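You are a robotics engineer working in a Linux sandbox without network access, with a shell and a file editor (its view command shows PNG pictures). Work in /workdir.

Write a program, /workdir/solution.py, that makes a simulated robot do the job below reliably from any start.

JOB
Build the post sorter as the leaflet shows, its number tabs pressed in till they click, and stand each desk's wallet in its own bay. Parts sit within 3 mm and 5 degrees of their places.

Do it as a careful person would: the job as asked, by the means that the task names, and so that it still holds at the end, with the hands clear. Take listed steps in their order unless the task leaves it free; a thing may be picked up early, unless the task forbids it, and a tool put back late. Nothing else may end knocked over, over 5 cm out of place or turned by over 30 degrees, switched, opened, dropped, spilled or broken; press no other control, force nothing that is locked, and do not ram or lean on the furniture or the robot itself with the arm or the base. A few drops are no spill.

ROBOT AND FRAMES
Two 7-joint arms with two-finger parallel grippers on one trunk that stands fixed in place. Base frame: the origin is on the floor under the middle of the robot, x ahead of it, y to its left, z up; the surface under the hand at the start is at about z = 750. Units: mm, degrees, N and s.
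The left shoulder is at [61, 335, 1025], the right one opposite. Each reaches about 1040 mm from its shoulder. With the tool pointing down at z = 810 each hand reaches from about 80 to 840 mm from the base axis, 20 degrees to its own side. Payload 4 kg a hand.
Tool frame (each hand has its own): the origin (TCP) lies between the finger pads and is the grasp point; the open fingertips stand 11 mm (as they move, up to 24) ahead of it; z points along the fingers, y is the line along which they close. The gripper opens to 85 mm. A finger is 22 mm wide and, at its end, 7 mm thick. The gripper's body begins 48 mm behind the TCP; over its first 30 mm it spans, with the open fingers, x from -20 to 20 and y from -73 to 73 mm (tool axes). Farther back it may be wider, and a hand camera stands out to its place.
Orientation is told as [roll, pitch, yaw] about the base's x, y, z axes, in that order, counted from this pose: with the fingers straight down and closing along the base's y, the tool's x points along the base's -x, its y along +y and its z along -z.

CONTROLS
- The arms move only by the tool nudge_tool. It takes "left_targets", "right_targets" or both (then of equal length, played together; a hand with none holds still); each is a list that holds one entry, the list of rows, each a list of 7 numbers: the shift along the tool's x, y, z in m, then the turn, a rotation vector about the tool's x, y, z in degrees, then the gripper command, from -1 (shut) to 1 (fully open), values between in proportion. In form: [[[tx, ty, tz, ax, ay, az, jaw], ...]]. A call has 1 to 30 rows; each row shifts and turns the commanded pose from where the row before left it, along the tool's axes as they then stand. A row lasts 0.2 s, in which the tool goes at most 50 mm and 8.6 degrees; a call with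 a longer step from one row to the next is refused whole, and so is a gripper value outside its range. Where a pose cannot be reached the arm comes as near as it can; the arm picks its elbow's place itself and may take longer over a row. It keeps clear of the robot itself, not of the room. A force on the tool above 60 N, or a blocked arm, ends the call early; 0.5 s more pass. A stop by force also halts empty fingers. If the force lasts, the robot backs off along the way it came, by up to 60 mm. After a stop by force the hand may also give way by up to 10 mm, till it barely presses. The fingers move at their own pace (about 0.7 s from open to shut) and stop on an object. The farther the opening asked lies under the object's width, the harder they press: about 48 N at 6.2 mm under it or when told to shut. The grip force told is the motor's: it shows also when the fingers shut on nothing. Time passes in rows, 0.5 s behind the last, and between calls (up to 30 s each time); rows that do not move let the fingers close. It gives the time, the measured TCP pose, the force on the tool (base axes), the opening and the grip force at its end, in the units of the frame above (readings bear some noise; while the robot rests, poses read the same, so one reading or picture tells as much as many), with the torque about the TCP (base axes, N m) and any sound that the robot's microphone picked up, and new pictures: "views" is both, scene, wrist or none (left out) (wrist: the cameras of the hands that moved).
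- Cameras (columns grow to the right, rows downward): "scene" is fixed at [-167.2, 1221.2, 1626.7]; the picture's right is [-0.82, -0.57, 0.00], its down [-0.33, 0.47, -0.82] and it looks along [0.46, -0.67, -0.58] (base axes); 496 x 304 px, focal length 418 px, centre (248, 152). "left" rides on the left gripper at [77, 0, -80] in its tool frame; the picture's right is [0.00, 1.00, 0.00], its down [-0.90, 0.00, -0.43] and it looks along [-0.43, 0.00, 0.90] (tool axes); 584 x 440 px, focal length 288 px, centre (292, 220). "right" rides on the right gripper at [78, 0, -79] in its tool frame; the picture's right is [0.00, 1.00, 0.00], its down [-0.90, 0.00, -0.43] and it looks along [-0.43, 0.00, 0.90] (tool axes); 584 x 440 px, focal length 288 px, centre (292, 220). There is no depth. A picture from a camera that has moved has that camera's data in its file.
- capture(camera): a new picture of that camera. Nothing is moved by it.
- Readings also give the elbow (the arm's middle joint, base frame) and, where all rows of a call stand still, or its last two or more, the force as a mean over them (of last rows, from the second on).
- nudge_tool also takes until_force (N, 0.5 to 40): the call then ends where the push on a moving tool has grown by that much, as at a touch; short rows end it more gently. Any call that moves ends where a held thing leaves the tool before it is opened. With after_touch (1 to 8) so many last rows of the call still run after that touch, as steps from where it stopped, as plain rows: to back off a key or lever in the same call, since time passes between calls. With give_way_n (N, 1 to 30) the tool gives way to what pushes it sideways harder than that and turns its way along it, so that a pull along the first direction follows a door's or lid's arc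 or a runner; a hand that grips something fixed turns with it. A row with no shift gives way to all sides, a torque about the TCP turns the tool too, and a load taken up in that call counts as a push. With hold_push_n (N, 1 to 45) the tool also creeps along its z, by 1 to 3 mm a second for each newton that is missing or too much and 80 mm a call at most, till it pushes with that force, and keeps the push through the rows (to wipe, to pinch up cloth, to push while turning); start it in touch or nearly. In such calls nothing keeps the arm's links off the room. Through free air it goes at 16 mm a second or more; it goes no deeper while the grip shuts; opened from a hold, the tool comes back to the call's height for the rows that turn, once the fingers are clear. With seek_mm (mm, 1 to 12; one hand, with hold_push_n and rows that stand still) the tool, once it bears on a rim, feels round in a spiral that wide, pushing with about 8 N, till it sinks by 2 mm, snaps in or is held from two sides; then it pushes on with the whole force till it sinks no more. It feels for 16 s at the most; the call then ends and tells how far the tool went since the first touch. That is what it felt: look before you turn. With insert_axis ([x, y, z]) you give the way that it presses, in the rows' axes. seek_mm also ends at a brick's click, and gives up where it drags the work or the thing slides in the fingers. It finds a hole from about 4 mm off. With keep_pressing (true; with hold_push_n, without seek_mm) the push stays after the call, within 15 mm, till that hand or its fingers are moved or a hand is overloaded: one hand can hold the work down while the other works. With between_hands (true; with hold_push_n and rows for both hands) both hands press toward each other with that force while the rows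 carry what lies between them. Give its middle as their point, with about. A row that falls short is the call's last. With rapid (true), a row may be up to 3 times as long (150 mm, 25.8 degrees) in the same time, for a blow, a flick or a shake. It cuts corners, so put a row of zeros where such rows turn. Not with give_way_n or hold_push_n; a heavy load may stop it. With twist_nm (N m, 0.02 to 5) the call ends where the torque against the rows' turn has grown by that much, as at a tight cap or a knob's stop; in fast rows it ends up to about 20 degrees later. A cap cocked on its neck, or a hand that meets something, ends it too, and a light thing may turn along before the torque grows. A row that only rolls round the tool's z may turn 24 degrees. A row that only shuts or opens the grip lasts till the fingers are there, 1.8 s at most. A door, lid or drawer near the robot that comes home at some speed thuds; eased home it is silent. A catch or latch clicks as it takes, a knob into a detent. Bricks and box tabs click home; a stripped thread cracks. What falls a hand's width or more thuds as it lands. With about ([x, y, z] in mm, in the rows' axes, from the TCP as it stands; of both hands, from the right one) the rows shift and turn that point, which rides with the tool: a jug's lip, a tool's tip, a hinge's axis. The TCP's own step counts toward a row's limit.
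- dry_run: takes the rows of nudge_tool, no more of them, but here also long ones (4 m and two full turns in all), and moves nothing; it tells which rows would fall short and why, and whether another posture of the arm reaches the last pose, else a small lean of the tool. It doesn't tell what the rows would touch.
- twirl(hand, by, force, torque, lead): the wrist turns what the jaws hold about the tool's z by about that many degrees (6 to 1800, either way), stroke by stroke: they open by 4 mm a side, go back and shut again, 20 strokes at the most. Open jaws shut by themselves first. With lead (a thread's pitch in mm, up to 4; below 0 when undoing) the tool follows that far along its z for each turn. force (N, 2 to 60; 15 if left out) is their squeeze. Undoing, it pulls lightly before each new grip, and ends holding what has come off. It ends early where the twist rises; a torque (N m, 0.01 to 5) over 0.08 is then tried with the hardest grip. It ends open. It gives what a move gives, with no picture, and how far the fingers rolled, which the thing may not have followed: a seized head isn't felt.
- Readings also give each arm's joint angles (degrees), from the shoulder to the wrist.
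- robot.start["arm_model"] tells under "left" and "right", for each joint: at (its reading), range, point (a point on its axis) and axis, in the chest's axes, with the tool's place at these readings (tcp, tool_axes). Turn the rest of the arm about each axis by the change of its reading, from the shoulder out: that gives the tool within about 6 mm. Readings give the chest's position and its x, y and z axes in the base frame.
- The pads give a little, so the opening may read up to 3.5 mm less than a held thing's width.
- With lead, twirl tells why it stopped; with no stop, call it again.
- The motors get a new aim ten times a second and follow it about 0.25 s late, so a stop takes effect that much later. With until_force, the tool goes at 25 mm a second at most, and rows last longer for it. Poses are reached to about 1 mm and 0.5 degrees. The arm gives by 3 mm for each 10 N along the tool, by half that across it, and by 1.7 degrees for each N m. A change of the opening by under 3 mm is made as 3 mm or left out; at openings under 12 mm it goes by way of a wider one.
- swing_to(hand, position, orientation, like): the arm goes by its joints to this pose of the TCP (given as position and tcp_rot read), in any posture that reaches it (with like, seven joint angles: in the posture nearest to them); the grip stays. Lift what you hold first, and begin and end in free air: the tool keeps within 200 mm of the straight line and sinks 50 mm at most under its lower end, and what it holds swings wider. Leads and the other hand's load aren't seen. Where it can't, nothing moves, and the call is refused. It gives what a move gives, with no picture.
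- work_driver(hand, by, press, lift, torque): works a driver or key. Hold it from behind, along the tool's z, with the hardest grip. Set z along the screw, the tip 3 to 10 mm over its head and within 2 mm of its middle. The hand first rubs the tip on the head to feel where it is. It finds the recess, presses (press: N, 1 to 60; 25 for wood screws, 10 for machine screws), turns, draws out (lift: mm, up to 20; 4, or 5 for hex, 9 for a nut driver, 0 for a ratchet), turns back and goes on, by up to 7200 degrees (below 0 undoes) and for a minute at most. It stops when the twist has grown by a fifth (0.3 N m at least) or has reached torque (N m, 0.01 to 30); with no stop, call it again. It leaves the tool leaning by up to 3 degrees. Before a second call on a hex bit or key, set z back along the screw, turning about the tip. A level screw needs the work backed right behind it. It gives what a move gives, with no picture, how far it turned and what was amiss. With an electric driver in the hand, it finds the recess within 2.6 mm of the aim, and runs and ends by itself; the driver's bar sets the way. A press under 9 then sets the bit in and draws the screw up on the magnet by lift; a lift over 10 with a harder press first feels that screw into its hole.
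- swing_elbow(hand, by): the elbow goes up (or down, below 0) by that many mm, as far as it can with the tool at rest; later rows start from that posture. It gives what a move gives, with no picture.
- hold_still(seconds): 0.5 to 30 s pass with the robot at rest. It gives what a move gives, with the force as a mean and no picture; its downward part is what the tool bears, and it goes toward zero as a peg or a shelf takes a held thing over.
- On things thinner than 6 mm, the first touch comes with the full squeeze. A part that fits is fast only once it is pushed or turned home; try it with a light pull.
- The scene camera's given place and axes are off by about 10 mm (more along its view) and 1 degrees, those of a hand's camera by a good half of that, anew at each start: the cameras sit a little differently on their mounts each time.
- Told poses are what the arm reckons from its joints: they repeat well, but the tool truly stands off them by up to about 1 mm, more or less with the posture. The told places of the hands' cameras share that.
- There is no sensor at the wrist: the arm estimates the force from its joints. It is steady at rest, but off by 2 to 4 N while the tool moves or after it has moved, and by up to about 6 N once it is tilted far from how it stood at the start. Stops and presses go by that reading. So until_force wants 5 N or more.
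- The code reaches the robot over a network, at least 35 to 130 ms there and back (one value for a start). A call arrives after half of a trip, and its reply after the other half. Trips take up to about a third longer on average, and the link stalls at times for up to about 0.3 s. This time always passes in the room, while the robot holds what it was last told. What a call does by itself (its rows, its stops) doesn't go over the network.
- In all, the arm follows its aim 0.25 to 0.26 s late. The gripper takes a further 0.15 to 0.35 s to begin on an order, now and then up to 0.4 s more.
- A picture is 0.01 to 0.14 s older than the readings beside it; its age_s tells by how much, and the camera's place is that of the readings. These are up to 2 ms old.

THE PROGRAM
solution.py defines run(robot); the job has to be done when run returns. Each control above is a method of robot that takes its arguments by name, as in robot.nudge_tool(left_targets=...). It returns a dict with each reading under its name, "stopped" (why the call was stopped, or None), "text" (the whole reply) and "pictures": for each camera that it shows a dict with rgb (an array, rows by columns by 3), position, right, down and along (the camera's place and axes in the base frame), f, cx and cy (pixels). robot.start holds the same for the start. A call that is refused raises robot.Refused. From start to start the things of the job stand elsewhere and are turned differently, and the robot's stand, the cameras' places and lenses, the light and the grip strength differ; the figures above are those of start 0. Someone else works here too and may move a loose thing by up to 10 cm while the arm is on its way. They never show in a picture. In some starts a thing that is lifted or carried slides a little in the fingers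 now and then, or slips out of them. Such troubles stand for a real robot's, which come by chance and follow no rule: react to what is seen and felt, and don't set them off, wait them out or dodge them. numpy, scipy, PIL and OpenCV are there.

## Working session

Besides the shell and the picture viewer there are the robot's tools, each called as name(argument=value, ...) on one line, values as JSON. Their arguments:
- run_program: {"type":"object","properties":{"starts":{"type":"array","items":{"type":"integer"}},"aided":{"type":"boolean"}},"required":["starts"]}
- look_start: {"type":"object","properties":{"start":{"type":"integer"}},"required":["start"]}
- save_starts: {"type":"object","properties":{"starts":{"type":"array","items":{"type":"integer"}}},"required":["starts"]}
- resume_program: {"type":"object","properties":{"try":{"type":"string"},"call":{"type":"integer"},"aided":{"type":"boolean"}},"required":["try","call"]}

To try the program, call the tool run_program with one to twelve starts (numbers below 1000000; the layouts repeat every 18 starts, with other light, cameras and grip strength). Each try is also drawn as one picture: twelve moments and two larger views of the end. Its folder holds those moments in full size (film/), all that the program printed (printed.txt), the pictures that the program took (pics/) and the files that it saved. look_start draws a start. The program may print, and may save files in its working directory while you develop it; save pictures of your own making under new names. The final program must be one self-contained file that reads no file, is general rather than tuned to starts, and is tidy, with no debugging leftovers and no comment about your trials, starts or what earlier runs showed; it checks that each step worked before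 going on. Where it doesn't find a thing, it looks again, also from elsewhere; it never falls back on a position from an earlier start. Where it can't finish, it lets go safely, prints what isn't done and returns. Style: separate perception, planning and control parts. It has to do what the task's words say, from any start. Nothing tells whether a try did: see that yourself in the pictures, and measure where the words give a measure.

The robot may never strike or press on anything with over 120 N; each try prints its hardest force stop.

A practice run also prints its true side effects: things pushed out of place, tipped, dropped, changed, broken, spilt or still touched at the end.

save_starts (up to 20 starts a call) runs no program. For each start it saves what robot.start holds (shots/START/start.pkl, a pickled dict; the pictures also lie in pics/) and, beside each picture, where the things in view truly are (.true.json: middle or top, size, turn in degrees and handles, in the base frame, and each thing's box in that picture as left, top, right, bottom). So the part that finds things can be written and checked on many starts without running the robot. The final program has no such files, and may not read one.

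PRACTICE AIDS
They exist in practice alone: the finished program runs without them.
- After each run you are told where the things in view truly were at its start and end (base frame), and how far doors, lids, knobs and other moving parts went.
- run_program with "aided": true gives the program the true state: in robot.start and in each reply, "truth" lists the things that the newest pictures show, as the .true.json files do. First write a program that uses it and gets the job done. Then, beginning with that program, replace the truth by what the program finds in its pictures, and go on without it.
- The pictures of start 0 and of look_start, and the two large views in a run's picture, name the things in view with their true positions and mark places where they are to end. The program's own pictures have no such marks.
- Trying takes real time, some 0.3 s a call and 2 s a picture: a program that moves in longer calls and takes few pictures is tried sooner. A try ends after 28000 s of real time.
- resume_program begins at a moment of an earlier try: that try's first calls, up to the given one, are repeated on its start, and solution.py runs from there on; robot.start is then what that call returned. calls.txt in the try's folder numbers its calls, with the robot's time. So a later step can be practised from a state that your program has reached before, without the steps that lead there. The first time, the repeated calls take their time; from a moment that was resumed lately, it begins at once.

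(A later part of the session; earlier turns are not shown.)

```bash
cd /workdir && cat src/50_job.py dev/fake.py dev/wrap.py dev/m1.py dev/plan2d.py dev/r.py build.sh
```

```text
# ======================================================================================
# The job
# ======================================================================================

ROUNDS = 4  # how often a step is tried
SEARCH = [(0, 0), (1.5, 0), (-1.5, 0), (0, 2), (0, -2)]  # where a part is tried, round its place


class Job:
    def __init__(self, robot):
        self.world = World()
        self.left, self.right = (Hand(robot, side, self.world) for side in ("left", "right"))
        self.left.partner, self.right.partner = self.right, self.left
        self.scout = Scout(self.world, self.left, self.right)
        self.stages = [(self.fit_plate, list(END_WALLS)), (self.fit_plate, list(DIVIDERS)),
                       (self.fit_rail, ["rail"]), (self.fit_tab, [f"{desk} tab" for desk in DESKS]),
                       (self.file_wallet, [f"{desk} wallet" for desk in DESKS])]

    def work_through(self, step, names):
        """Does the step for each of the things; what fails is tried again after the others."""
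        for again in range(ROUNDS):
            for name in list(names):
                try:
                    step(self.world[name], again > 0)
                    names.remove(name)
                except Trouble as trouble:
                    print(f"{name}: {trouble}")
                    self.put_back()
        if names:
            raise Trouble(f"{ROUNDS} tries did not do for: {', '.join(names)}")

    def put_back(self):
        """Sets down what a hand still holds, where it was taken."""
        for arm in (self.left, self.right):
            if arm.load:
                arm.go(shift(z=30) @ self.origin @ arm.hold)
                arm.lower(self.origin, 8)
                arm.release(arm.width + 12)

    def pick(self, arm, thing, carry):
        view = arm.approach(thing, carry)
        if thing.shape is TAB:
            is_there = self.scout.confirm_tab(view, thing.name.split()[0])
        else:
            is_there = self.scout.confirm(view, thing)
        if not is_there:
            raise Trouble(f"the {thing.name} is not where it was")
        self.origin = thing.pose
        arm.take(thing, carry)

    def mount(self, thing, carries, clear, force):
        """Takes a part to the base and feels it into its place; the fingers still hold it.

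        clear is how high above its place the part is free of the sorter.
        """
        arm, base = self.left, self.world["base"]
        carry = arm.choose(thing, carries)
        if carry is None:
            raise Trouble(f"there is no way to carry the {thing.name}")
        seat = inverse(base.pose) @ carry.goal
        self.pick(arm, thing, carry)
        for _ in range(3):
            arm.go(shift(z=clear + 15) @ base.pose @ seat @ arm.hold)
            view = arm.look()
            self.scout.measure_hold(arm, view)
            if not self.scout.confirm(view, base, 0.65):
                self.scout.refind(base)
                continue
            for offset in SEARCH:
                if arm.lower(base.pose @ shift(*offset) @ seat, force) < 4:
                    thing.pose, thing.carrier = base.pose @ seat, base
                    return carry
                arm.move(at_height(arm.aim, arm.pose[2, 3] + 4))
            arm.rise(clear)
        raise Trouble(f"the {thing.name} does not go in")

    def let_go(self, thing, carry):
        pose = thing.pose
        self.left.release(carry.opening)
        thing.pose = pose
        self.scout.confirm(self.left.look(), thing)

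    def fit_plate(self, plate, again):
        if again:
            self.scout.refind(plate.carrier)
        goal = self.world["base"].pose @ (END_WALLS | DIVIDERS)[plate.name]
        self.let_go(plate, self.mount(plate, plate_carries(plate, goal), 15, 18))

    def fit_rail(self, rail, again):
        if again:
            self.scout.refind(rail)
        self.scout.measure_rail()
        self.let_go(rail, self.mount(rail, rail_carries(self.world["base"].pose @ RAIL_PLACE), 16, 15))

    def file_wallet(self, wallet, again):
        if again:
            self.scout.refind(wallet.carrier)
        goal = self.world["base"].pose @ BAYS[wallet.name.split()[0]]
        self.let_go(wallet, self.mount(wallet, wallet_carries(goal), 96, 7))

    def fit_tab(self, tab, again):
        desk, arm = tab.name.split()[0], self.left
        if again:
            self.scout.search_tab(desk, position(tab))
            tab = self.world[tab.name]
        carries = socket_carries(self.world["base"].pose @ SOCKETS[desk])
        for _ in range(2):
            if is_upright(tab.pose) and arm.choose(tab, carries):
                break
            self.set_on_stand(tab)
        if not is_upright(tab.pose):
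            raise Trouble(f"the {tab.name} cannot be stood up")
        carry = self.mount(tab, carries, 10, 15)
        arm.play([arm.aim] * 10, hold_push_n=45)
        print("  press", step_of(inverse(tab.pose) @ arm.pose @ inverse(arm.hold)), arm.reading["text"][-300:])
        arm.release(carry.opening)
        arm.look()

    def set_on_stand(self, tab):
        """Stands a tab on the stand; where it lies too awkwardly for that, lays it there."""
        floor = floor_under(position(tab), self.world)
        for rest, arm in itertools.product(("upright", "lying"), (self.left, self.right)):
            carry = arm.choose(tab, tab_carries(tab, floor, self.world["stand"], rest))
            if carry:
                self.pick(arm, tab, carry)
                arm.go(shift(z=15) @ carry.goal @ arm.hold)
                arm.lower(carry.goal, 6)
                arm.release(carry.opening)
                tab.pose = carry.goal
                return
        raise Trouble(f"there is no way to take the {tab.name}")


def run(robot):
    job = Job(robot)
    try:
        job.scout.survey()
        for step, names in job.stages:
            job.work_through(step, names)
    except Trouble as trouble:
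        print(f"Stopped: {trouble}")
    job.left.park()
from t import *
import sol
WS=pickle.load(open('/workdir/data/worlds.pkl','rb'))
class Fake:
    class Refused(Exception): pass
    def __init__(s,S):
        s.start=pickle.load(open(f'/workdir/shots/{S}/start.pkl','rb')); s.r={k:v for k,v in s.start.items() if k!='pictures'}; s.r['text']=''; s.t=0; s.swings=0; s.worst=99
        s.K={h:Kinematics(s.start,h) for h in('left','right')}; s.P={h:shift(*s.start[h+'_position'])@DOWN for h in s.K}; s.j={h:np.array(s.start[h+'_joint angles']) for h in s.K}
    def out(s,h):
        s.r.update({h+'_position':s.P[h][:3,3],h+'_tcp_rot':Rotation.from_matrix((s.P[h]@DOWN)[:3,:3]).as_euler('xyz',degrees=True),h+'_joint angles':s.j[h],'stopped':None}); return dict(s.r)
    def nudge_tool(s,left_targets=None,right_targets=None,**k):
        h='left' if left_targets else 'right'; rows=(left_targets or right_targets)[0]; s.t+=.2*len(rows)+.6
        for r in rows:
            assert np.linalg.norm(r[:3])<=.05 and np.linalg.norm(r[3:6])<=8.6,r
            if not ('until_force' in k and s.job.hands[h].load and s.P[h][2,3]<s.floor): s.P[h]=s.P[h]@nudge(np.r_[np.array(r[:3])*1000,r[3:6]])
            s.j[h],room=s.K[h].follow(s.j[h],[s.P[h]]); lim=np.array(s.start['arm_model'][h]['range'])
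            m=min((s.j[h]-lim[:,0]).min(),(lim[:,1]-s.j[h]).min()) if room>-1e9 else -99; s.worst=min(s.worst,m)
        w=(rows[-1][6]+1)*42.5; old=s.r[h+'_width']
        if s.closing: s.r[h+'_width'],s.r[h+'_finger_force']=s.closing,40; s.closing=None; s.t+=1
        elif w>old+1 or s.r[h+'_finger_force']<8: s.r[h+'_width'],s.r[h+'_finger_force']=w,0
        return s.out(h)
    closing=None; floor=0
    def swing_to(s,hand,position,orientation,like):
        s.t+=np.abs(s.j[hand]-like).max()/50+1; s.swings+=1; s.j[hand]=np.array(like,float); s.P[hand]=s.K[hand].forward(s.j[hand])[0]; return s.out(hand)
    def capture(s,camera): return {'pictures':{camera:None}}
class V:
    def __init__(s,p,tool,*a): s.tool=tool
    def shows(s,p): return np.ones(len(p))
    def colour_at(s,p): return np.ones(3)
def simulate(S,jit=0,verbose=False):
    rb=Fake(S); T={k:t.pose.copy() for k,t in WS[S].things.items()}
    if S==12: T['blue tab']=T['stand']@shift(*min(STAND_HOLES,key=lambda h:distance(T['stand']@shift(*h,23),T['blue tab'])),23.5)
    if S==6: T['blue tab']=place(*T['blue tab'][:2,3],757,20)@turn(x=90)
    if jit:
        rng=np.random.default_rng(jit)
        for d in DESKS:
            if not is_upright(T[d+' tab']):
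                for _ in range(200):
                    p=place(*(T[d+' tab'][:2,3]+rng.uniform(-40,40,2)),757,rng.uniform(0,360))@turn(x=90)
                    others=[b for k,t in WS[S].things.items() if k!=d+' tab' for b in moved(t.shape.boxes,T[k])]
                    if Obstacles(others).clearance(TAB.boxes,[shift(z=3)@p])>1.5 and (apply(inverse(T['desk']),p[:3,3])[:2]>22).all(): T[d+' tab']=p; break
    job=Job(rb); rb.job=job; job.hands={'left':job.left,'right':job.right}; sc=job.scout; log=[]
    sol.View=V; sol.calibrate=lambda v,b:v; sol.top_paint=lambda v,p:{**{d:distance(p,T[d+' wallet']) for d in DESKS},'navy':min(distance(p,T[f'plate {k}']) for k in(1,4))}
    cur=[None]; f0=sc.find
    def find(name,*a,**k): cur[0]={'rack of walls':'plate rack','rack of wallets':'wallet rack',"desk's corner":'desk'}.get(name,name); return f0(name,*a,**k)
    sc.find=find; sol.discover=lambda *a:[T[cur[0]]]; sol.locate=lambda v,s,g,*a:(g,1.); sol.fit=lambda v,s,p,*a:p; sol.support=lambda *a:1.
    sol.spot_tab=lambda v,d,w:(1.,w[d+' tab'].pose if d+' tab' in w.things else T[d+' tab']); sc.confirm_tab=lambda *a:True; sc.measure_hold=lambda *a:None; sc.measure_rail0=sc.measure_rail
    def mr():
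        p=job.world['rail'].pose; sc.measure_rail0(); job.world['rail'].pose=p
    sc.measure_rail=mr
    def tilt(p): return round(float(np.degrees(np.arccos(-p[2,2]))))
    for arm in job.hands.values():
        def wrap_take(arm=arm,f=arm.take,g=arm.grip,lo=arm.lower):
            def take(th,c):
                ob=Obstacles(job.world.boxes(th)); gap=min(ob.clearance(hand(c.opening),shaft(p@c.grip)) for p in(th.pose,c.goal))
                log.append(f"{th.name[:3]}{'R' if arm.side=='right' else ''}{'L' if th.shape is TAB and not is_upright(c.goal) else ''}"+(f't{tilt(th.pose@c.grip)}' if tilt(th.pose@c.grip) else '')+(f'(g{gap:.1f})' if gap<2.5 else ''))
                def grip(w): rb.closing=c.width; g(w)
                arm.grip=grip; f(th,c); arm.grip=g
            def lower(goal,*a,**k): rb.floor=(goal@arm.hold)[2,3]+1; return lo(goal,*a,**k)
            arm.take=take; arm.lower=lower
        wrap_take()
    t0=time.time(); sol.print=lambda *a:log.append('!!'+str(a[0])) if not str(a[0]).startswith('  ') else None
    try:
        sc.survey(); ts=rb.t
        for step,names in job.stages: job.work_through(step,names); log.append('|')
        job.left.park()
    except Trouble as e: log.append(f'STOP {e}')
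    return f"{S:2}/{jit} t={rb.t:.0f} cpu={time.time()-t0:.0f} swings={rb.swings} worst={rb.worst:.0f} "+' '.join(log).replace('div ','').replace('lef rig | | ','')
if __name__=='__main__':
    from multiprocessing import Pool
    jit=int(sys.argv[1])
    def one(S):
        try: return simulate(S,jit)
        except Exception: import traceback; return traceback.format_exc()
    for s in Pool(2).imap(one,list(map(int,sys.argv[2:])) or range(18)): print(s,flush=True)
import pickle, copy, time, traceback
np.set_printoptions(suppress=True, linewidth=220, precision=2)
class Counting:
    n = 0
    def __init__(s, robot): s.robot = robot; s.start = robot.start
    def __getattr__(s, name):
        f = getattr(s.robot, name)
        if name == 'Refused' or not callable(f): return f
        def g(*a, **k):
            t = time.time(); Counting.n += 1; r = f(*a, **k)
            CALLS.append((Counting.n, name, k, {x: y for x, y in r.items() if x not in ('pictures', 'truth')}))
            if name == 'capture': Counting.pic = r['pictures'][k['camera']]
            REAL[name] = REAL.get(name, 0) + time.time() - t
            return r
        return g
LOG = []; CALLS = []; REAL = {}; AIMS = []
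_look = Hand.look
def _logged(self):
    v = _look(self)
    LOG.append(dict(pic={**Counting.pic, 'rgb': cv2.imencode('.png', Counting.pic['rgb'])[1]}, aim=self.aim, n=Counting.n, side=self.side, tool=v.tool, width=self.width, mount=self.mount, joints=self.joints, load=self.load and self.load.name, grey=self.grey,
                    things={k: (t.pose.copy(), next((n for n, s in globals().items() if s is t.shape), None)) for k, t in self.world.things.items()}))
    print(f'    [look {Counting.n}]')
    return v
Hand.look = _logged
_play = Arm.play
def _played(self, path, **k):
    r = _play(self, path, **k); AIMS.append((Counting.n, self.side, self.aim, self.pose, self.joints, path)); return r
Arm.play = _played
def state(job):
    return dict(things=[(t.name, next(n for n, s in globals().items() if s is t.shape), t.pose.copy(), t.carrier and t.carrier.name) for t in job.world.things.values()],
        world={k: v for k, v in job.world.__dict__.items() if k != 'things'},
        arms={a.side: {k: copy.deepcopy(v) for k, v in a.__dict__.items() if k in ('aim', 'moves', 'jaw', 'mount', 'grey', 'parked')} for a in (job.left, job.right)})
def checkpoint(job, tag):
    pickle.dump((Counting.n, state(job)), open(f'ck_{tag}.pkl', 'wb')); print(f'== checkpoint {tag} call {Counting.n} t={CALLS[-1][3].get("time")}')
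def restored(robot, path, S):
    st = pickle.load(open(f'/workdir/shots/{S}/start.pkl', 'rb')); robot.start = {**st, **robot.start}
    Counting.n, d = pickle.load(open(path, 'rb')); job = Job(robot)
    for name, sh, pose, _ in d['things']: job.world.add(name, globals()[sh], pose)
    for name, _, _, c in d['things']: job.world[name].carrier = c and job.world[c]
    job.world.__dict__.update(d['world'])
    for a in (job.left, job.right): a.__dict__.update(d['arms'][a.side])
    return job
def run(robot):
    t0 = time.time()
    try: main(Counting(robot))
    except Exception: print(traceback.format_exc()[-900:])
    pickle.dump((LOG, CALLS), open('log.pkl', 'wb')); pickle.dump(AIMS, open('aims.pkl', 'wb')); print('real', round(time.time() - t0), 'calls', Counting.n, {k: round(v) for k, v in REAL.items()})
def main(robot):
    job = Job(robot); job.survey(); checkpoint(job, 'survey')
    if robot.start['left_position'][0] == 476.1:
        for d in ('green', 'blue'): job.fit_tab(d)
        return
    for name, slot in [('end wall 1', 0), ('end wall 2', 6)] + [(f'divider {k}', k) for k in range(1, 6)]:
        job.fit_plate(name, slot)
    checkpoint(job, 'plates')
    job.fit_rail(); checkpoint(job, 'rail')
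    for d in DESKS[:3]: job.file_wallet(d)
from t import *
def plan_img(wo,extra=(),sc=0.5,title=''):
    im=np.full((int(700*sc),int(1300*sc),3),255,np.uint8)
    def px(P): return np.c_[(900-P[:,1])*sc,(850-P[:,0])*sc].astype(np.int32)
    col={'red':(0,0,255),'orange':(0,140,255),'yellow':(0,210,210),'green':(0,160,0),'blue':(255,0,0),'purple':(200,0,160)}
    for th in wo.things.values():
        c=col.get(th.name.split()[0],(90,90,90))
        for b in th.boxes:
            h=cv2.convexHull(px(apply(b.pose,b.half*CORNERS)))
            if 'tab' in th.name: cv2.fillConvexPoly(im,h,c)
            else: cv2.polylines(im,[h],True,c,1)
    for b in extra: cv2.polylines(im,[cv2.convexHull(px(apply(b.pose,b.half*CORNERS)))],True,(0,0,0),1)
    cv2.putText(im,title,(5,20),0,.7,(0,0,0),2); cv2.rectangle(im,(0,0),im.shape[1::-1],(0,0,0))
    return im
if __name__=='__main__':
    WS=pickle.load(open('/workdir/data/worlds.pkl','rb'))
    show([plan_img(WS[S],title=str(S)) for S in range(18)],3)
from t import *
import os
def rundir(tag): return sorted(glob.glob(f'/workdir/runs/{tag}*'))[-1]
def runlog(tag):
    d=rundir(tag); LOG,CALLS=pickle.load(open(d+'/log.pkl','rb')); return d,LOG,CALLS
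def view_of(d,e,off=0):
    if 'pic' in e: pic={**e['pic'],'rgb':cv2.imdecode(e['pic']['rgb'],1)}
    else:
        f=sorted(glob.glob(d+'/pics/*left.png'))[1:][[x['n'] for x in runlog(os.path.basename(d))[1]].index(e['n'])]
        pic=json.load(open(f[:-3]+'json')); pic['rgb']=cv2.imread(f)[...,::-1]
    v=View(pic,e['tool'],e['width'],e['mount'],e.get('grey')); v.raw=pic['rgb']; v.things={k:(getattr(sol,s) if s else None,p) for k,(p,s) in e['things'].items()}; v.n=e['n']; v.load=e['load']
    return v
def views(tag):
    d,LOG,_=runlog(tag); return {e['n']:view_of(d,e) for e in LOG}
def overlay(v,names=None,sc=2,crop=None):
    items=[(s,p) for k,(s,p) in v.things.items() if s is not None and len(s.points) and (names is None or any(n in k for n in names))]
    im=None; raw=v.raw
    im=cv2.resize(v.raw,None,fx=sc,fy=sc,interpolation=cv2.INTER_CUBIC)[...,::-1].copy()
    allb=[b.grown(-.3) for k,(s,p) in v.things.items() if s is not None for b in moved(s.boxes,p)]
    for shape,pose in items:
        P=apply(pose,shape.points); seen=v.shows(P,allb)
        for u in v.project(P[seen]): cv2.circle(im,tuple((((u+.5)*sc-.5)*16).astype(int)),10,(255,0,255),-1,cv2.LINE_AA,4)
    for k,(s,p) in v.things.items():
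        if 'tab' in k and (names is None or any(n in k for n in names)):
            for b in moved(s.boxes,p):
                h=cv2.convexHull((((v.project(apply(b.pose,b.half*CORNERS))+.5)*sc-.5)*16).astype(np.int32)); cv2.polylines(im,[h],True,(255,255,0),1,cv2.LINE_AA,4)
    if crop: im=im[int(crop[1]*sc):int(crop[3]*sc),int(crop[0]*sc):int(crop[2]*sc)]
    cv2.putText(im,str(v.n),(4,18),0,.6,(0,255,0),2)
    return im
if __name__=='__main__':
    tag,cols,sc,names=sys.argv[1],int(sys.argv[2]),float(sys.argv[3]),sys.argv[4]
    d,LOG,_=runlog(tag); L={e['n']:e for e in LOG}; ims=[]
    for a in sys.argv[5:]:
        n,*c=a.split(':'); ims.append(overlay(view_of(d,L[int(n)]),None if names=='*' else names.split(','),sc,tuple(map(int,c[0].split(','))) if c else None))
    show(ims,cols)
#!/bin/bash
cd /workdir; python3 - "$@" <<'P'
import sys,glob
parts=[open(f).read().strip('\n') for f in sorted(glob.glob('/workdir/src/*.py'))]
open('/workdir/dev/sol.py','w').write('\n\n\n'.join(parts)+'\n')
parts+=[open(f).read().strip('\n') for f in sys.argv[1:]]
open('/workdir/solution.py','w').write('\n\n\n'.join(parts)+'\n')
P
python3 -c "import ast;ast.parse(open('/workdir/solution.py').read())"
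```

```bash
cd /workdir && cat src/20_perception.py src/22_tabs.py
```

```text
# ======================================================================================
# Perception: pictures, and shapes matched to their edges
# ======================================================================================

FLAT = (0, 1, 5)  # the ways in which a thing on the table can move: along x and y, about z


def sample(image, pixels):
    pixels = pixels.astype(np.float32)
    return cv2.remap(image, pixels[..., 0], pixels[..., 1], cv2.INTER_LINEAR,
                     borderMode=cv2.BORDER_REPLICATE)


class View:
    """A picture from the hand's camera."""

    def __init__(self, picture, tool, width, mount, grey):
        self.rgb = cv2.GaussianBlur(picture["rgb"].astype(np.float32), (0, 0), 0.6)
        self.focal = picture["f"]
        self.centre = np.array([picture["cx"], picture["cy"]]) - 0.5
        self.told = shift(*picture["position"])
        axes = np.stack([picture["right"], picture["down"], picture["along"]], 1)
        self.told[:3, :3] = Rotation.from_matrix(axes).as_matrix()
        self.mount, self.grey = mount, grey
        self.tool = tool
        self.fingers = [box.grown(1.5) for box in moved(fingers(width), tool)]
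        slopes = np.linalg.norm(np.diff(self.rgb[:230], axis=1), axis=2) / np.sqrt(3)
        self.faint = max(1.2, 2.0 * float(np.percentile(slopes, 40)))  # weaker edges are grain

    def between_fingers(self):
        """The same view for what is held, which the fingers do not hide."""
        view = copy.copy(self)
        view.fingers = []
        return view

    @property
    def camera(self):
        return self.told @ self.mount

    @property
    def eye(self):
        return self.camera[:3, 3]

    def project(self, points, camera=None):
        local = apply(inverse(self.camera if camera is None else camera), points)
        return local[..., :2] / np.maximum(local[..., 2:], 1) * self.focal + self.centre

    def on_level(self, pixels, z):
        """Where the pixels' rays meet the height z."""
        flat = (np.asarray(pixels, float) - self.centre) / self.focal
        rays = np.concatenate([flat, np.ones_like(flat[..., :1])], -1) @ self.camera[:3, :3].T
        return self.eye + rays * (z - self.eye[2]) / np.minimum(rays[..., 2:], -0.05)

    def in_frame(self, pixels, border=4):
        size = np.array(self.rgb.shape[1::-1])
        return ((pixels > border) & (pixels < size - 1 - border)).all(-1)

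    def shows(self, points, boxes=()):
        """Which points are in the picture and behind neither the fingers nor the boxes."""
        seen, eye = self.in_frame(self.project(points)), self.eye
        for box in [*self.fingers, *boxes]:
            seen[seen] = ~box.hides(eye, points[seen])
        return seen

    def colour_at(self, points):
        return np.median(sample(self.rgb, self.project(points)[None])[0], axis=0)


def find_edges(view, points, tangents, signs, reach):
    """Searches across each edge sample: the pixels found, the ways across, and which were found."""
    pixels = view.project(points)
    along = view.project(points + 0.1 * tangents) - pixels
    along /= np.linalg.norm(along, axis=1, keepdims=True) + 1e-9
    across = np.stack([-along[:, 1], along[:, 0]], 1)
    steps = np.arange(-reach - 7, reach + 7.01, 0.5)
    grid = pixels[:, None] + across[:, None] * steps[:, None]
    profile = sum(sample(view.rgb, grid + k * along[:, None]) for k in (-1.5, 0, 1.5)) / 3
    slope = profile[:, 2:] - profile[:, :-2]
    slope = (slope - np.median(slope, axis=1, keepdims=True))[:, 12:-12]  # less that of soft shadows
    steps = steps[14:-14]
    strength = np.where(signs[:, None] == 0, np.linalg.norm(slope, axis=2) / np.sqrt(3),
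                        slope.mean(2) * signs[:, None])
    before, middle, after = strength[:, :-2], strength[:, 1:-1], strength[:, 2:]
    peaks = (middle >= before) & (middle > after) & (middle > view.faint)
    nearness = np.exp(-(steps / reach) ** 2)
    best = np.argmax(peaks * nearness * np.sqrt(np.abs(middle)), axis=1)
    rows = np.arange(len(points))
    before, middle, after = before[rows, best], middle[rows, best], after[rows, best]
    offset = steps[best] + 0.25 * (before - after) / np.minimum(before - 2 * middle + after, -1e-6)
    return pixels + across * offset[:, None], across, peaks[rows, best]


def visible(view, shape, pose, blockers):
    """The numbers of the shape's edge samples that ought to show in the view."""
    own = [box.grown(-0.3) for box in moved(shape.boxes, pose)]
    return np.flatnonzero(view.shows(apply(pose, shape.points), [*own, *blockers]))


def edge_matches(view, shape, pose, chosen, reach):
    """Of the chosen edge samples those that are found in the view: numbers, pixels, ways across."""
    if not len(chosen):
        return chosen, np.zeros((0, 2)), np.zeros((0, 2))
    points, tangents = apply(pose, shape.points[chosen]), shape.tangents[chosen] @ pose[:3, :3].T
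    pixels, across, found = find_edges(view, points, tangents, shape.signs[chosen], reach)
    return chosen[found], pixels[found], across[found]


def misses(view, shape, match, pose, camera=None):
    numbers, pixels, across = match
    return ((view.project(apply(pose, shape.points[numbers]), camera) - pixels) * across).sum(1)


def support(views, shape, pose, blockers=(), least=0.15):
    """The share of the shape's visible edges that the pictures bear out.

    It drops where less than the share least of all its edges can be seen.
    """
    good = total = 0
    for view in views:
        chosen = visible(view, shape, pose, blockers)
        match = edge_matches(view, shape, pose, chosen, 2)
        good += shape.weights[match[0]] @ (np.abs(misses(view, shape, match, pose)) < 1)
        total += shape.weights[chosen].sum()
    return good / max(total, least * shape.weights.sum())


def variations(pose, free, axes=None):
    """A function from values to poses near pose.

    free tells which of the three shifts and three turns, along the axes given, the values are.
    """
    pivot = np.eye(4) if axes is None else axes.copy()
    pivot[:3, 3] = pose[:3, 3]
    rest = inverse(pivot) @ pose

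    def posed(values):
        step = np.zeros(6)
        step[list(free)] = values
        return pivot @ nudge(step) @ rest

    return posed


def fit(views, shape, pose, blockers=(), free=FLAT, axes=None, reaches=(5, 3, 2)):
    """The pose near the given one at which the shape's edges lie on those in the pictures."""
    chosen = [visible(view, shape, pose, blockers) for view in views]
    for reach in reaches:
        posed = variations(pose, free, axes)
        matches = [edge_matches(view, shape, pose, numbers, reach) for view, numbers in zip(views, chosen)]

        def errors(values):
            trial = posed(values)
            return np.concatenate([0.1 * values, *(misses(view, shape, match, trial)
                                                   for view, match in zip(views, matches))])

        pose = posed(least_squares(errors, np.zeros(len(free)), loss="cauchy",
                                   f_scale=max(0.4, reach / 4), max_nfev=8, ftol=1e-3).x)
    return pose


def calibrate(views, base):
    """Finds how the camera sits on the hand from several views of the base, and moves both to fit.

    Returns the views that bore the result out.
    """
    mount = views[0].mount
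    found = [(view, *locate([view], BASE, base.pose, 30, 4, free=(0, 1, 2, 5))) for view in views]
    base.pose = at_height(base.pose, TABLE)
    for _ in range(4):
        used = [(view, edge_matches(view, BASE, pose, visible(view, BASE, pose, ()), 2))
                for view, pose, share in found if share > 0.8]
        posed = variations(base.pose, FLAT)

        def errors(values):
            pose, trial = posed(values[6:]), mount @ nudge(values[:6])
            usual = step_of(trial) / (2, 2, 2, 0.2, 0.2, 0.2)
            return np.concatenate([usual, *(misses(view, BASE, match, pose, view.told @ trial)
                                            for view, match in used)])

        values = least_squares(errors, np.zeros(9), loss="soft_l1", f_scale=0.5, x_scale="jac").x
        base.pose = posed(values[6:])
        mount[:] = mount @ nudge(values[:6])
        poses = [fit([view], BASE, base.pose) for view in views]
        found = [(view, pose, support([view], BASE, pose)) for view, pose in zip(views, poses)]
    return [view for view, pose, share in found if share > 0.8 and distance(pose, base.pose) < 2]


def locate(views, shape, guess, reach, turning, blockers=(), free=FLAT):
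    """The best pose of a level shape within reach and turning of a guess, and its support."""
    yaws = yaw_of(guess) + np.arange(-turning, turning + 0.1, 2.0)
    poses = [fit(views, shape, pose, blockers, free)
             for pose in search(views[0], shape, guess[2, 3], guess[:2, 3], reach, yaws)]
    return max(((pose, support(views, shape, pose, blockers)) for pose in poses), key=lambda pair: pair[1])


def search(view, shape, z, middle, reach, yaws, count=3, cell=2.5):
    """The likeliest level poses of a shape with its origin at height z, within reach of middle."""
    usable = np.abs(shape.tangents[:, 2]) < 0.7
    for box in shape.boxes:
        usable &= box.gap_to(shape.points + (0, 0, 1)) > 0.3
    crosswise = np.abs(shape.tangents[:, 0]) > 0.7
    groups = np.flatnonzero(usable & crosswise), np.flatnonzero(usable & ~crosswise)
    chosen = np.concatenate([group[np.linspace(0, len(group) - 1, min(80, 3 * len(group))).astype(int)]
                             for group in groups])
    points, signs = shape.points[chosen], shape.signs[chosen]
    heights = np.round((points[:, 2] - points[:, 2].max()) / 8) * 8 + points[:, 2].max()
    facing = np.degrees(np.arctan2(-shape.tangents[chosen, 0], shape.tangents[chosen, 1]))
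    rim = int(np.linalg.norm(points[:, :2], axis=1).max() / cell) + 2
    inner = int(reach / cell)
    axis = np.arange(-inner - rim, inner + rim + 1) * cell
    x, y = np.meshgrid(middle[0] + axis, middle[1] + axis, indexing="ij")
    maps = {height: edge_maps(view, np.stack([x, y, np.full_like(x, z + height)], -1))
            for height in set(heights)}
    size = 2 * inner + 1
    best, best_yaw = np.zeros((size, size), np.uint16), np.zeros((size, size))
    for yaw in yaws:
        corners = np.round(apply(turn(z=yaw), points)[:, :2] / cell).astype(int) + rim
        ways = np.round((facing + yaw) / 22.5).astype(int) % 16
        total = np.zeros((size, size), np.uint16)
        for (i, j), way, height, sign in zip(corners, ways, heights, signs):
            total += maps[height][way if sign else 16 + way % 8][i:i + size, j:j + size]
        best_yaw[total > best] = yaw
        best = np.maximum(best, total)
    poses = []
    for _ in range(count):
        i, j = np.unravel_index(best.argmax(), best.shape)
        poses.append(place(x[i + rim, 0], y[0, j + rim], z, best_yaw[i, j]))
        best[max(i - 3, 0):i + 4, max(j - 3, 0):j + 4] = 0
    return poses


def edge_maps(view, grid):
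    """For a level grid of points: how clearly the picture brightens along each of 16 ways,
    and then how clearly it changes at all along each of 8."""
    pixels = view.project(grid)
    image = sample(view.rgb, pixels)
    dx, dy = (cv2.Sobel(image, cv2.CV_32F, *order) / 8 for order in ((0, 1), (1, 0)))
    dx, dy = (slope - cv2.medianBlur(slope, 5) for slope in (dx, dy))  # less that of soft shadows
    x, y, xx, xy, yy = (one @ np.full(3, 1 / 3, np.float32) for one in (dx, dy, dx * dx, dx * dy, dy * dy))
    size = np.sqrt(xx + yy) + 1e-6
    clear = np.clip(size / view.faint - 0.5, 0, 1.5) / 1.5 * view.in_frame(pixels)
    ways = np.float32([(np.cos(angle), np.sin(angle)) for angle in np.arange(16) * np.pi / 8])
    shares = [np.maximum(c * x + s * y, 0) / size for c, s in ways]
    shares += [np.sqrt(np.abs(c * c * xx + 2 * c * s * xy + s * s * yy)) / size for c, s in ways[:8]]
    maps = [cv2.GaussianBlur(np.float32(255 * clear * share ** 6), (0, 0), 0.7) for share in shares]
    return [one.astype(np.uint16) for one in maps]


def discover(views, shape, z, turning, blockers=(), allowed=lambda pose: True, free=FLAT):
    """Searches all that the views show for a level shape: its likely poses, the likeliest first.

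    turning is half of the range of yaws in which the shape looks different.
    """
    found = []
    for view in views:
        middle = view.on_level(view.centre * (1, 0.65), z)[:2]
        reach = 0.65 * (view.eye[2] - z)
        for pose in search(view, shape, z, middle, reach, np.arange(-turning, turning, 2.0), count=4):
            pose = fit([view], shape, pose, blockers, free)
            if allowed(pose):
                found.append((support([view], shape, pose, blockers, least=0.45), pose))
    poses = []
    for _, pose in sorted(found, key=lambda pair: -pair[0]):
        if all(distance(pose, other) > 25 for other in poses):
            poses.append(pose)
    return poses
# ======================================================================================
# Perception: colours, and tabs matched to their outlines
# ======================================================================================

PAINTS = {"red": (4, 0.66), "orange": (23, 0.75), "yellow": (44, 0.74), "green": (127, 0.41),
          "blue": (217, 0.6), "purple": (274, 0.45), "navy": (237, 0.42), "wood": (32, 0.45),
          "grey": (0, 0.0)}  # hue and saturation, where the base counts as grey

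# The ways in which a tab can rest: its turn, the height of its origin, the range of distinct yaws.
RESTS = {"lying": (turn(x=90), 7.0, 360), "upright": (np.eye(4), 20.5, 180),
         "on its side": (turn(y=90), 17.0, 360), "on its head": (turn(x=180), 10.5, 180)}


def paint_distances(rgb, grey):
    """How far the colours in an array lie from each of the paints."""
    hsv = cv2.cvtColor(np.float32((rgb + 1) / grey).reshape(1, -1, 3), cv2.COLOR_RGB2HSV)
    tints = (hsv[..., 1] * np.exp(1j * np.radians(hsv[..., 0]))).reshape(rgb.shape[:-1])
    return {name: np.abs(tints - saturation * np.exp(1j * np.radians(hue)))
            for name, (hue, saturation) in PAINTS.items()}


def top_paint(view, pose):
    """How far the colour of a plate's or wallet's top edge lies from each of the paints."""
    return paint_distances(view.colour_at(apply(pose, [(0, y, 0) for y in range(-30, 71, 10)])), view.grey)


def paint_map(view, name):
    """How surely each pixel shows that paint, from 0 to 1; print on it counts as paint."""
    distances = paint_distances(view.rgb, view.grey)
    lead = np.min([d for other, d in distances.items() if other != name], axis=0) - distances[name]
    sure = np.clip(0.5 + lead / 0.25, 0, 1) * np.clip(view.rgb.max(2) / (0.1 * view.grey.mean()) - 1, 0, 1)
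    solid = ndimage.binary_fill_holes(ndimage.binary_closing(sure > 0.35, iterations=2))
    return np.maximum(sure, ndimage.binary_erosion(solid))


def covered(view, pixels, boxes):
    """At which pixels one of the boxes shows."""
    ends, hit = view.on_level(pixels, TABLE - 50), np.zeros(len(pixels), bool)
    for box in boxes:
        hit[~hit] = box.hides(view.eye, ends[~hit])
    return hit


def coloured_patches(view, paint, blockers):
    """The middle pixels of the patches of paint that are about as large as a tab."""
    rows, columns = np.nonzero(paint > 0.5)
    free = ~covered(view, np.c_[columns, rows], [*view.fingers, *(box.grown(3) for box in blockers)])
    mask = np.zeros(paint.shape, np.uint8)
    mask[rows[free], columns[free]] = 1
    _, _, stats, middles = cv2.connectedComponentsWithStats(ndimage.binary_opening(mask).astype(np.uint8))
    depths = (view.on_level(middles, TABLE + 15) - view.eye) @ view.camera[:3, 2]
    areas = stats[:, cv2.CC_STAT_AREA] * (depths / view.focal) ** 2
    return middles[1:][(areas[1:] > 150) & (areas[1:] < 2200)]


class Patch:
    """The part of a paint map round a point, to which a tab's outline can be matched."""

    def __init__(self, view, paint, point, blockers, sunk=False):
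        self.view = view
        self.boxes = TAB.boxes[:1] if sunk else TAB.boxes  # in a hole only the head shows
        radius = 34 * view.focal / np.linalg.norm(point - view.eye)
        steps = np.arange(-int(radius), radius, 1 + radius // 45)
        offsets = np.stack(np.meshgrid(steps, steps), -1).reshape(-1, 2)
        pixels = np.round(view.project(point)) + offsets[np.hypot(*offsets.T) < radius]
        pixels = pixels[view.in_frame(pixels, 0)]
        self.pixels = pixels[~covered(view, pixels, [*view.fingers, *blockers])]
        self.paint = paint[self.pixels[:, 1].astype(int), self.pixels[:, 0].astype(int)]

    def outline(self, pose):
        """How much of each pixel a tab with that pose would cover."""
        outside = []
        for box in self.boxes:
            corners = self.view.project(apply(pose @ box.pose, box.half * CORNERS))
            hull = corners[cv2.convexHull(corners.astype(np.float32), returnPoints=False)[:, 0]]
            sides = np.roll(hull, -1, axis=0) - hull
            normals = sides[:, ::-1] * (1, -1) / (np.linalg.norm(sides, axis=1, keepdims=True) + 1e-9)
            outside.append((self.pixels @ normals.T - (hull * normals).sum(1)).max(1))
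        return 0.5 - 0.5 * np.tanh(np.min(outside, axis=0) + 0.2)

    def overlap(self, pose):
        outline = self.outline(pose)
        return np.minimum(outline, self.paint).sum() / max(np.maximum(outline, self.paint).sum(), 50)


def fit_outline(patches, pose, free=FLAT, axes=None):
    """The tab's pose near the given one that best covers the paint, and how well it does."""
    posed = variations(pose, free, axes)

    def errors(values):
        trial = posed(values)
        return np.concatenate([*(patch.outline(trial) - patch.paint for patch in patches), 0.02 * values])

    pose = posed(least_squares(errors, np.zeros(len(free)), max_nfev=20, ftol=1e-4).x)
    return pose, float(np.mean([patch.overlap(pose) for patch in patches]))


def resting_tab(patches, floor):
    """The likeliest pose of a tab that rests at the height floor, and how well it covers the paint."""
    first, results = patches[0], []
    middle = np.average(first.pixels, axis=0, weights=first.paint + 1e-9)
    for rest, (turned, height, span) in RESTS.items():
        guesses = []
        for yaw in range(0, span, 15):
            pose = place(*first.view.on_level(middle, floor + height), yaw) @ turned
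            drawn = np.average(first.pixels, axis=0, weights=first.outline(pose) + 1e-9)
            pose[:3, 3] = first.view.on_level(2 * middle - drawn, floor + height)
            guesses.append((sum(patch.overlap(pose) for patch in patches), yaw, pose))
        for _, _, pose in sorted(guesses, reverse=True)[:3 if rest == "lying" else 1]:
            pose, overlap = fit_outline(patches, pose)
            results.append((overlap - (0 if rest in ("lying", "upright") else 0.04), overlap, pose))
    _, overlap, pose = max(results, key=lambda result: result[0])
    return pose, overlap


def floor_under(point, world):
    """The height of what a tab would rest on there."""
    tops = [TABLE + top for name, top in (("stand", STAND_TOP), ("base", DECK))
            if world[name].boxes[0].gap_to([*point[:2], TABLE + 5]) < 0]
    return max([TABLE, *tops])


def hiders(world):
    """The boxes of the things that may hide a tab or bear its colours."""
    return [box for thing in world.things.values() if thing.shape not in (TAB, STAND, BASE)
            for box in thing.boxes]


def spot_tab(view, desk, world):
    """The best match for a desk's tab in a view: how well it covers the paint, and its pose."""
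    paint, blockers, matches = paint_map(view, desk), hiders(world), [(0.0, None)]
    for pixel in coloured_patches(view, paint, blockers)[:3]:
        point = view.on_level(pixel, TABLE + 15)
        for floor in {floor_under(point + 15 * corner, world) for corner in CORNERS}:
            pose, overlap = resting_tab([Patch(view, paint, point, blockers)], floor)
            matches.append((overlap - 0.2 * (floor != floor_under(pose[:3, 3], world)), pose))
        for hole in (world["stand"].pose @ shift(x, y, STAND_TOP + 10.5) for x, y in STAND_HOLES):
            if np.linalg.norm(view.on_level(pixel, hole[2, 3])[:2] - hole[:2, 3]) < 10:
                pose, overlap = fit_outline([Patch(view, paint, point, blockers, sunk=True)], hole)
                matches.append((overlap + (0.03 if distance(pose, hole) < 2.5 else -0.2), pose))
    return max(matches, key=lambda match: match[0])
```

View /workdir/start0/pics/000_scene.png

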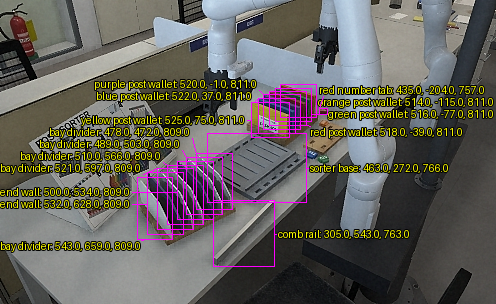

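```bash
cd /workdir && ./build.sh && cd dev && python3 plan2d.py && time OMP_NUM_THREADS=1 python3 fake.py 0
```

```text
 0/0 t=823 cpu=25 swings=22 worst=2 rai | redLt12(g2.4) redt35 red oraLt12 oraL !!orange tab: the orange tab cannot be stood up yelLt12 yelt45 yel greRt35 gre blut45 blu !!purple tab: there is no way to take the purple tab oraL oraL !!orange tab: the orange tab cannot be stood up !!purple tab: there is no way to take the purple tab oraL oraL !!orange tab: the orange tab cannot be stood up !!purple tab: there is no way to take the purple tab oraL oraL !!orange tab: the orange tab cannot be stood up !!purple tab: there is no way to take the purple tab STOP 4 tries did not do for: orange tab, purple tab
 1/0 t=255 cpu=3 swings=7 worst=16 lef rig | !!divider 1: there is no way to carry the divider 1 !!divider 1: there is no way to carry the divider 1 !!divider 1: there is no way to carry the divider 1 !!divider 1: there is no way to carry the divider 1 STOP 4 tries did not do for: divider 1
 2/0 t=960 cpu=93 swings=28 worst=9 rai | !!red tab: there is no way to take the red tab oraL oraLt12 !!orange tab: the orange tab cannot be stood up yelLt45 yelt45 yel greLt35 gret35 gre bluLt24 bluLt12 !!blue tab: the blue tab cannot be stood up !!purple tab: there is no way to take the purple tab !!red tab: there is no way to take the red tab oraLt24 oraLt24 !!orange tab: the orange tab cannot be stood up bluLt12 bluLt12 !!blue tab: the blue tab cannot be stood up !!purple tab: there is no way to take the purple tab !!red tab: there is no way to take the red tab oraLt24 oraLt24 !!orange tab: the orange tab cannot be stood up bluLt12 bluLt12 !!blue tab: the blue tab cannot be stood up !!purple tab: there is no way to take the purple tab !!red tab: there is no way to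 take the red tab oraLt24 oraLt24 !!orange tab: the orange tab cannot be stood up bluLt12 bluLt12 !!blue tab: the blue tab cannot be stood up !!purple tab: there is no way to take the purple tab STOP 4 tries did not do for: red tab, orange tab, blue tab, purple tab
 3/0 t=786 cpu=20 swings=20 worst=11 rai | redt35 red !!orange tab: there is no way to take the orange tab yelt35 yel greLt12 greL !!green tab: the green tab cannot be stood up bluL blut35 blu purL purt35 pur !!orange tab: there is no way to take the orange tab greL greL !!green tab: the green tab cannot be stood up !!orange tab: there is no way to take the orange tab greL greL !!green tab: the green tab cannot be stood up !!orange tab: there is no way to take the orange tab greL greL !!green tab: the green tab cannot be stood up STOP 4 tries did not do for: orange tab, green tab
 4/0 t=139 cpu=2 swings=7 worst=11 lef !!right end wall: there is no way to carry the right end wall !!right end wall: there is no way to carry the right end wall !!right end wall: there is no way to carry the right end wall !!right end wall: there is no way to carry the right end wall STOP 4 tries did not do for: right end wall
 5/0 t=855 cpu=18 swings=10 worst=8 rai | redL redt35 red orat35(g1.3) ora yelt45 yel greLt24 gret45 gre bluLt12 blut35 blu purL purRt35 pur | redt15(g0.8) orat15(g0.8) yelt28 gret28 blut28 purt28 |
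 6/0 t=69 cpu=1 swings=1 worst=21 STOP the left arm finds no way to [ 366.  649. 1100.]
 7/0 t=776 cpu=16 swings=6 worst=10 rai | redt35 red orat35 ora yelt55(g1.6) yel gret35 gre bluRt35(g2.3) blu purt35 pur | redt28 orat28 yelt28 gret28 blut28 purt28 |
 8/0 t=795 cpu=20 swings=5 worst=4 rai | redt35(g2.2) red orat45 ora yelt45 yel gret35(g0.6) gre bluL blut35 blu purt35 pur | redt28 orat28 yelt15(g0.8) gret15(g0.8) blut28 purt28 |
 9/0 t=709 cpu=18 swings=11 worst=6 rai | !!red tab: there is no way to take the red tab oraRt35 ora yelL yelt35 yel gret35 gre bluL blut45 blu purL purt45 pur !!red tab: there is no way to take the red tab !!red tab: there is no way to take the red tab !!red tab: there is no way to take the red tab STOP 4 tries did not do for: red tab
10/0 t=723 cpu=29 swings=17 worst=5 rai | !!red tab: there is no way to take the red tab orat45 ora yelL yelt45 yel greLt12 gret35 gre bluLt12 bluRt45 blu purLt24 purRt45 pur !!red tab: there is no way to take the red tab !!red tab: there is no way to take the red tab !!red tab: there is no way to take the red tab STOP 4 tries did not do for: red tab
11/0 t=811 cpu=32 swings=9 worst=8 rai | redt35(g0.6) red orat35 ora yelt35(g0.6) yel gret35 gre blut35 blu purRt35 pur | redt15(g0.8) !!orange wallet: there is no way to carry the orange wallet yelt15(g0.8) gret15(g0.8) blut15(g0.8) purt28 !!orange wallet: there is no way to carry the orange wallet !!orange wallet: there is no way to carry the orange wallet !!orange wallet: there is no way to carry the orange wallet STOP 4 tries did not do for: orange wallet
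12/0 t=806 cpu=19 swings=7 worst=5 rai | redt35 red orat45 ora yelLt24 yelt35 yel greRt45 gre blu purt35 pur | redt28 orat28 yelt28 gret28 blut28 purt28 |
13/0 t=628 cpu=23 swings=9 worst=2 rai | redt35 red oraL orat35 ora yelt35 yel !!green tab: there is no way to take the green tab bluL blut35 blu purt45(g1.1) pur !!green tab: there is no way to take the green tab !!green tab: there is no way to take the green tab !!green tab: there is no way to take the green tab STOP 4 tries did not do for: green tab
14/0 t=285 cpu=5 swings=7 worst=7 lef rig | !!divider 1: there is no way to carry the divider 1 !!divider 1: there is no way to carry the divider 1 !!divider 1: there is no way to carry the divider 1 !!divider 1: there is no way to carry the divider 1 STOP 4 tries did not do for: divider 1
15/0 t=841 cpu=26 swings=23 worst=8 rai | redRt35 red oraLt24 orat35 ora yelLt12 yelt45 yel greLt24 greLt12 !!green tab: the green tab cannot be stood up bluL blut45 blu !!purple tab: there is no way to take the purple tab greLt12 greLt12 !!green tab: the green tab cannot be stood up !!purple tab: there is no way to take the purple tab greLt12 greLt12 !!green tab: the green tab cannot be stood up !!purple tab: there is no way to take the purple tab greLt12 greLt12 !!green tab: the green tab cannot be stood up !!purple tab: there is no way to take the purple tab STOP 4 tries did not do for: green tab, purple tab
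16/0 t=902 cpu=16 swings=9 worst=9 rai | redLt12 redt35 red oraL orat35 ora yelLt45(g1.5) yelt35 yel greLt12 gret35 gre bluLt12 blut35 blu purt45 pur | redt28 orat28 yelt28 gret28 blut28 purt28 |
17/0 t=633 cpu=15 swings=8 worst=12 rai | redt35 red orat45 ora !!yellow tab: there is no way to take the yellow tab greLt12 gret35 gre blut35 blu purL purt35 pur !!yellow tab: there is no way to take the yellow tab !!yellow tab: there is no way to take the yellow tab !!yellow tab: there is no way to take the yellow tab STOP 4 tries did not do for: yellow tab
real	3m17.213s
user	6m4.305s
sys	0m4.114s
```

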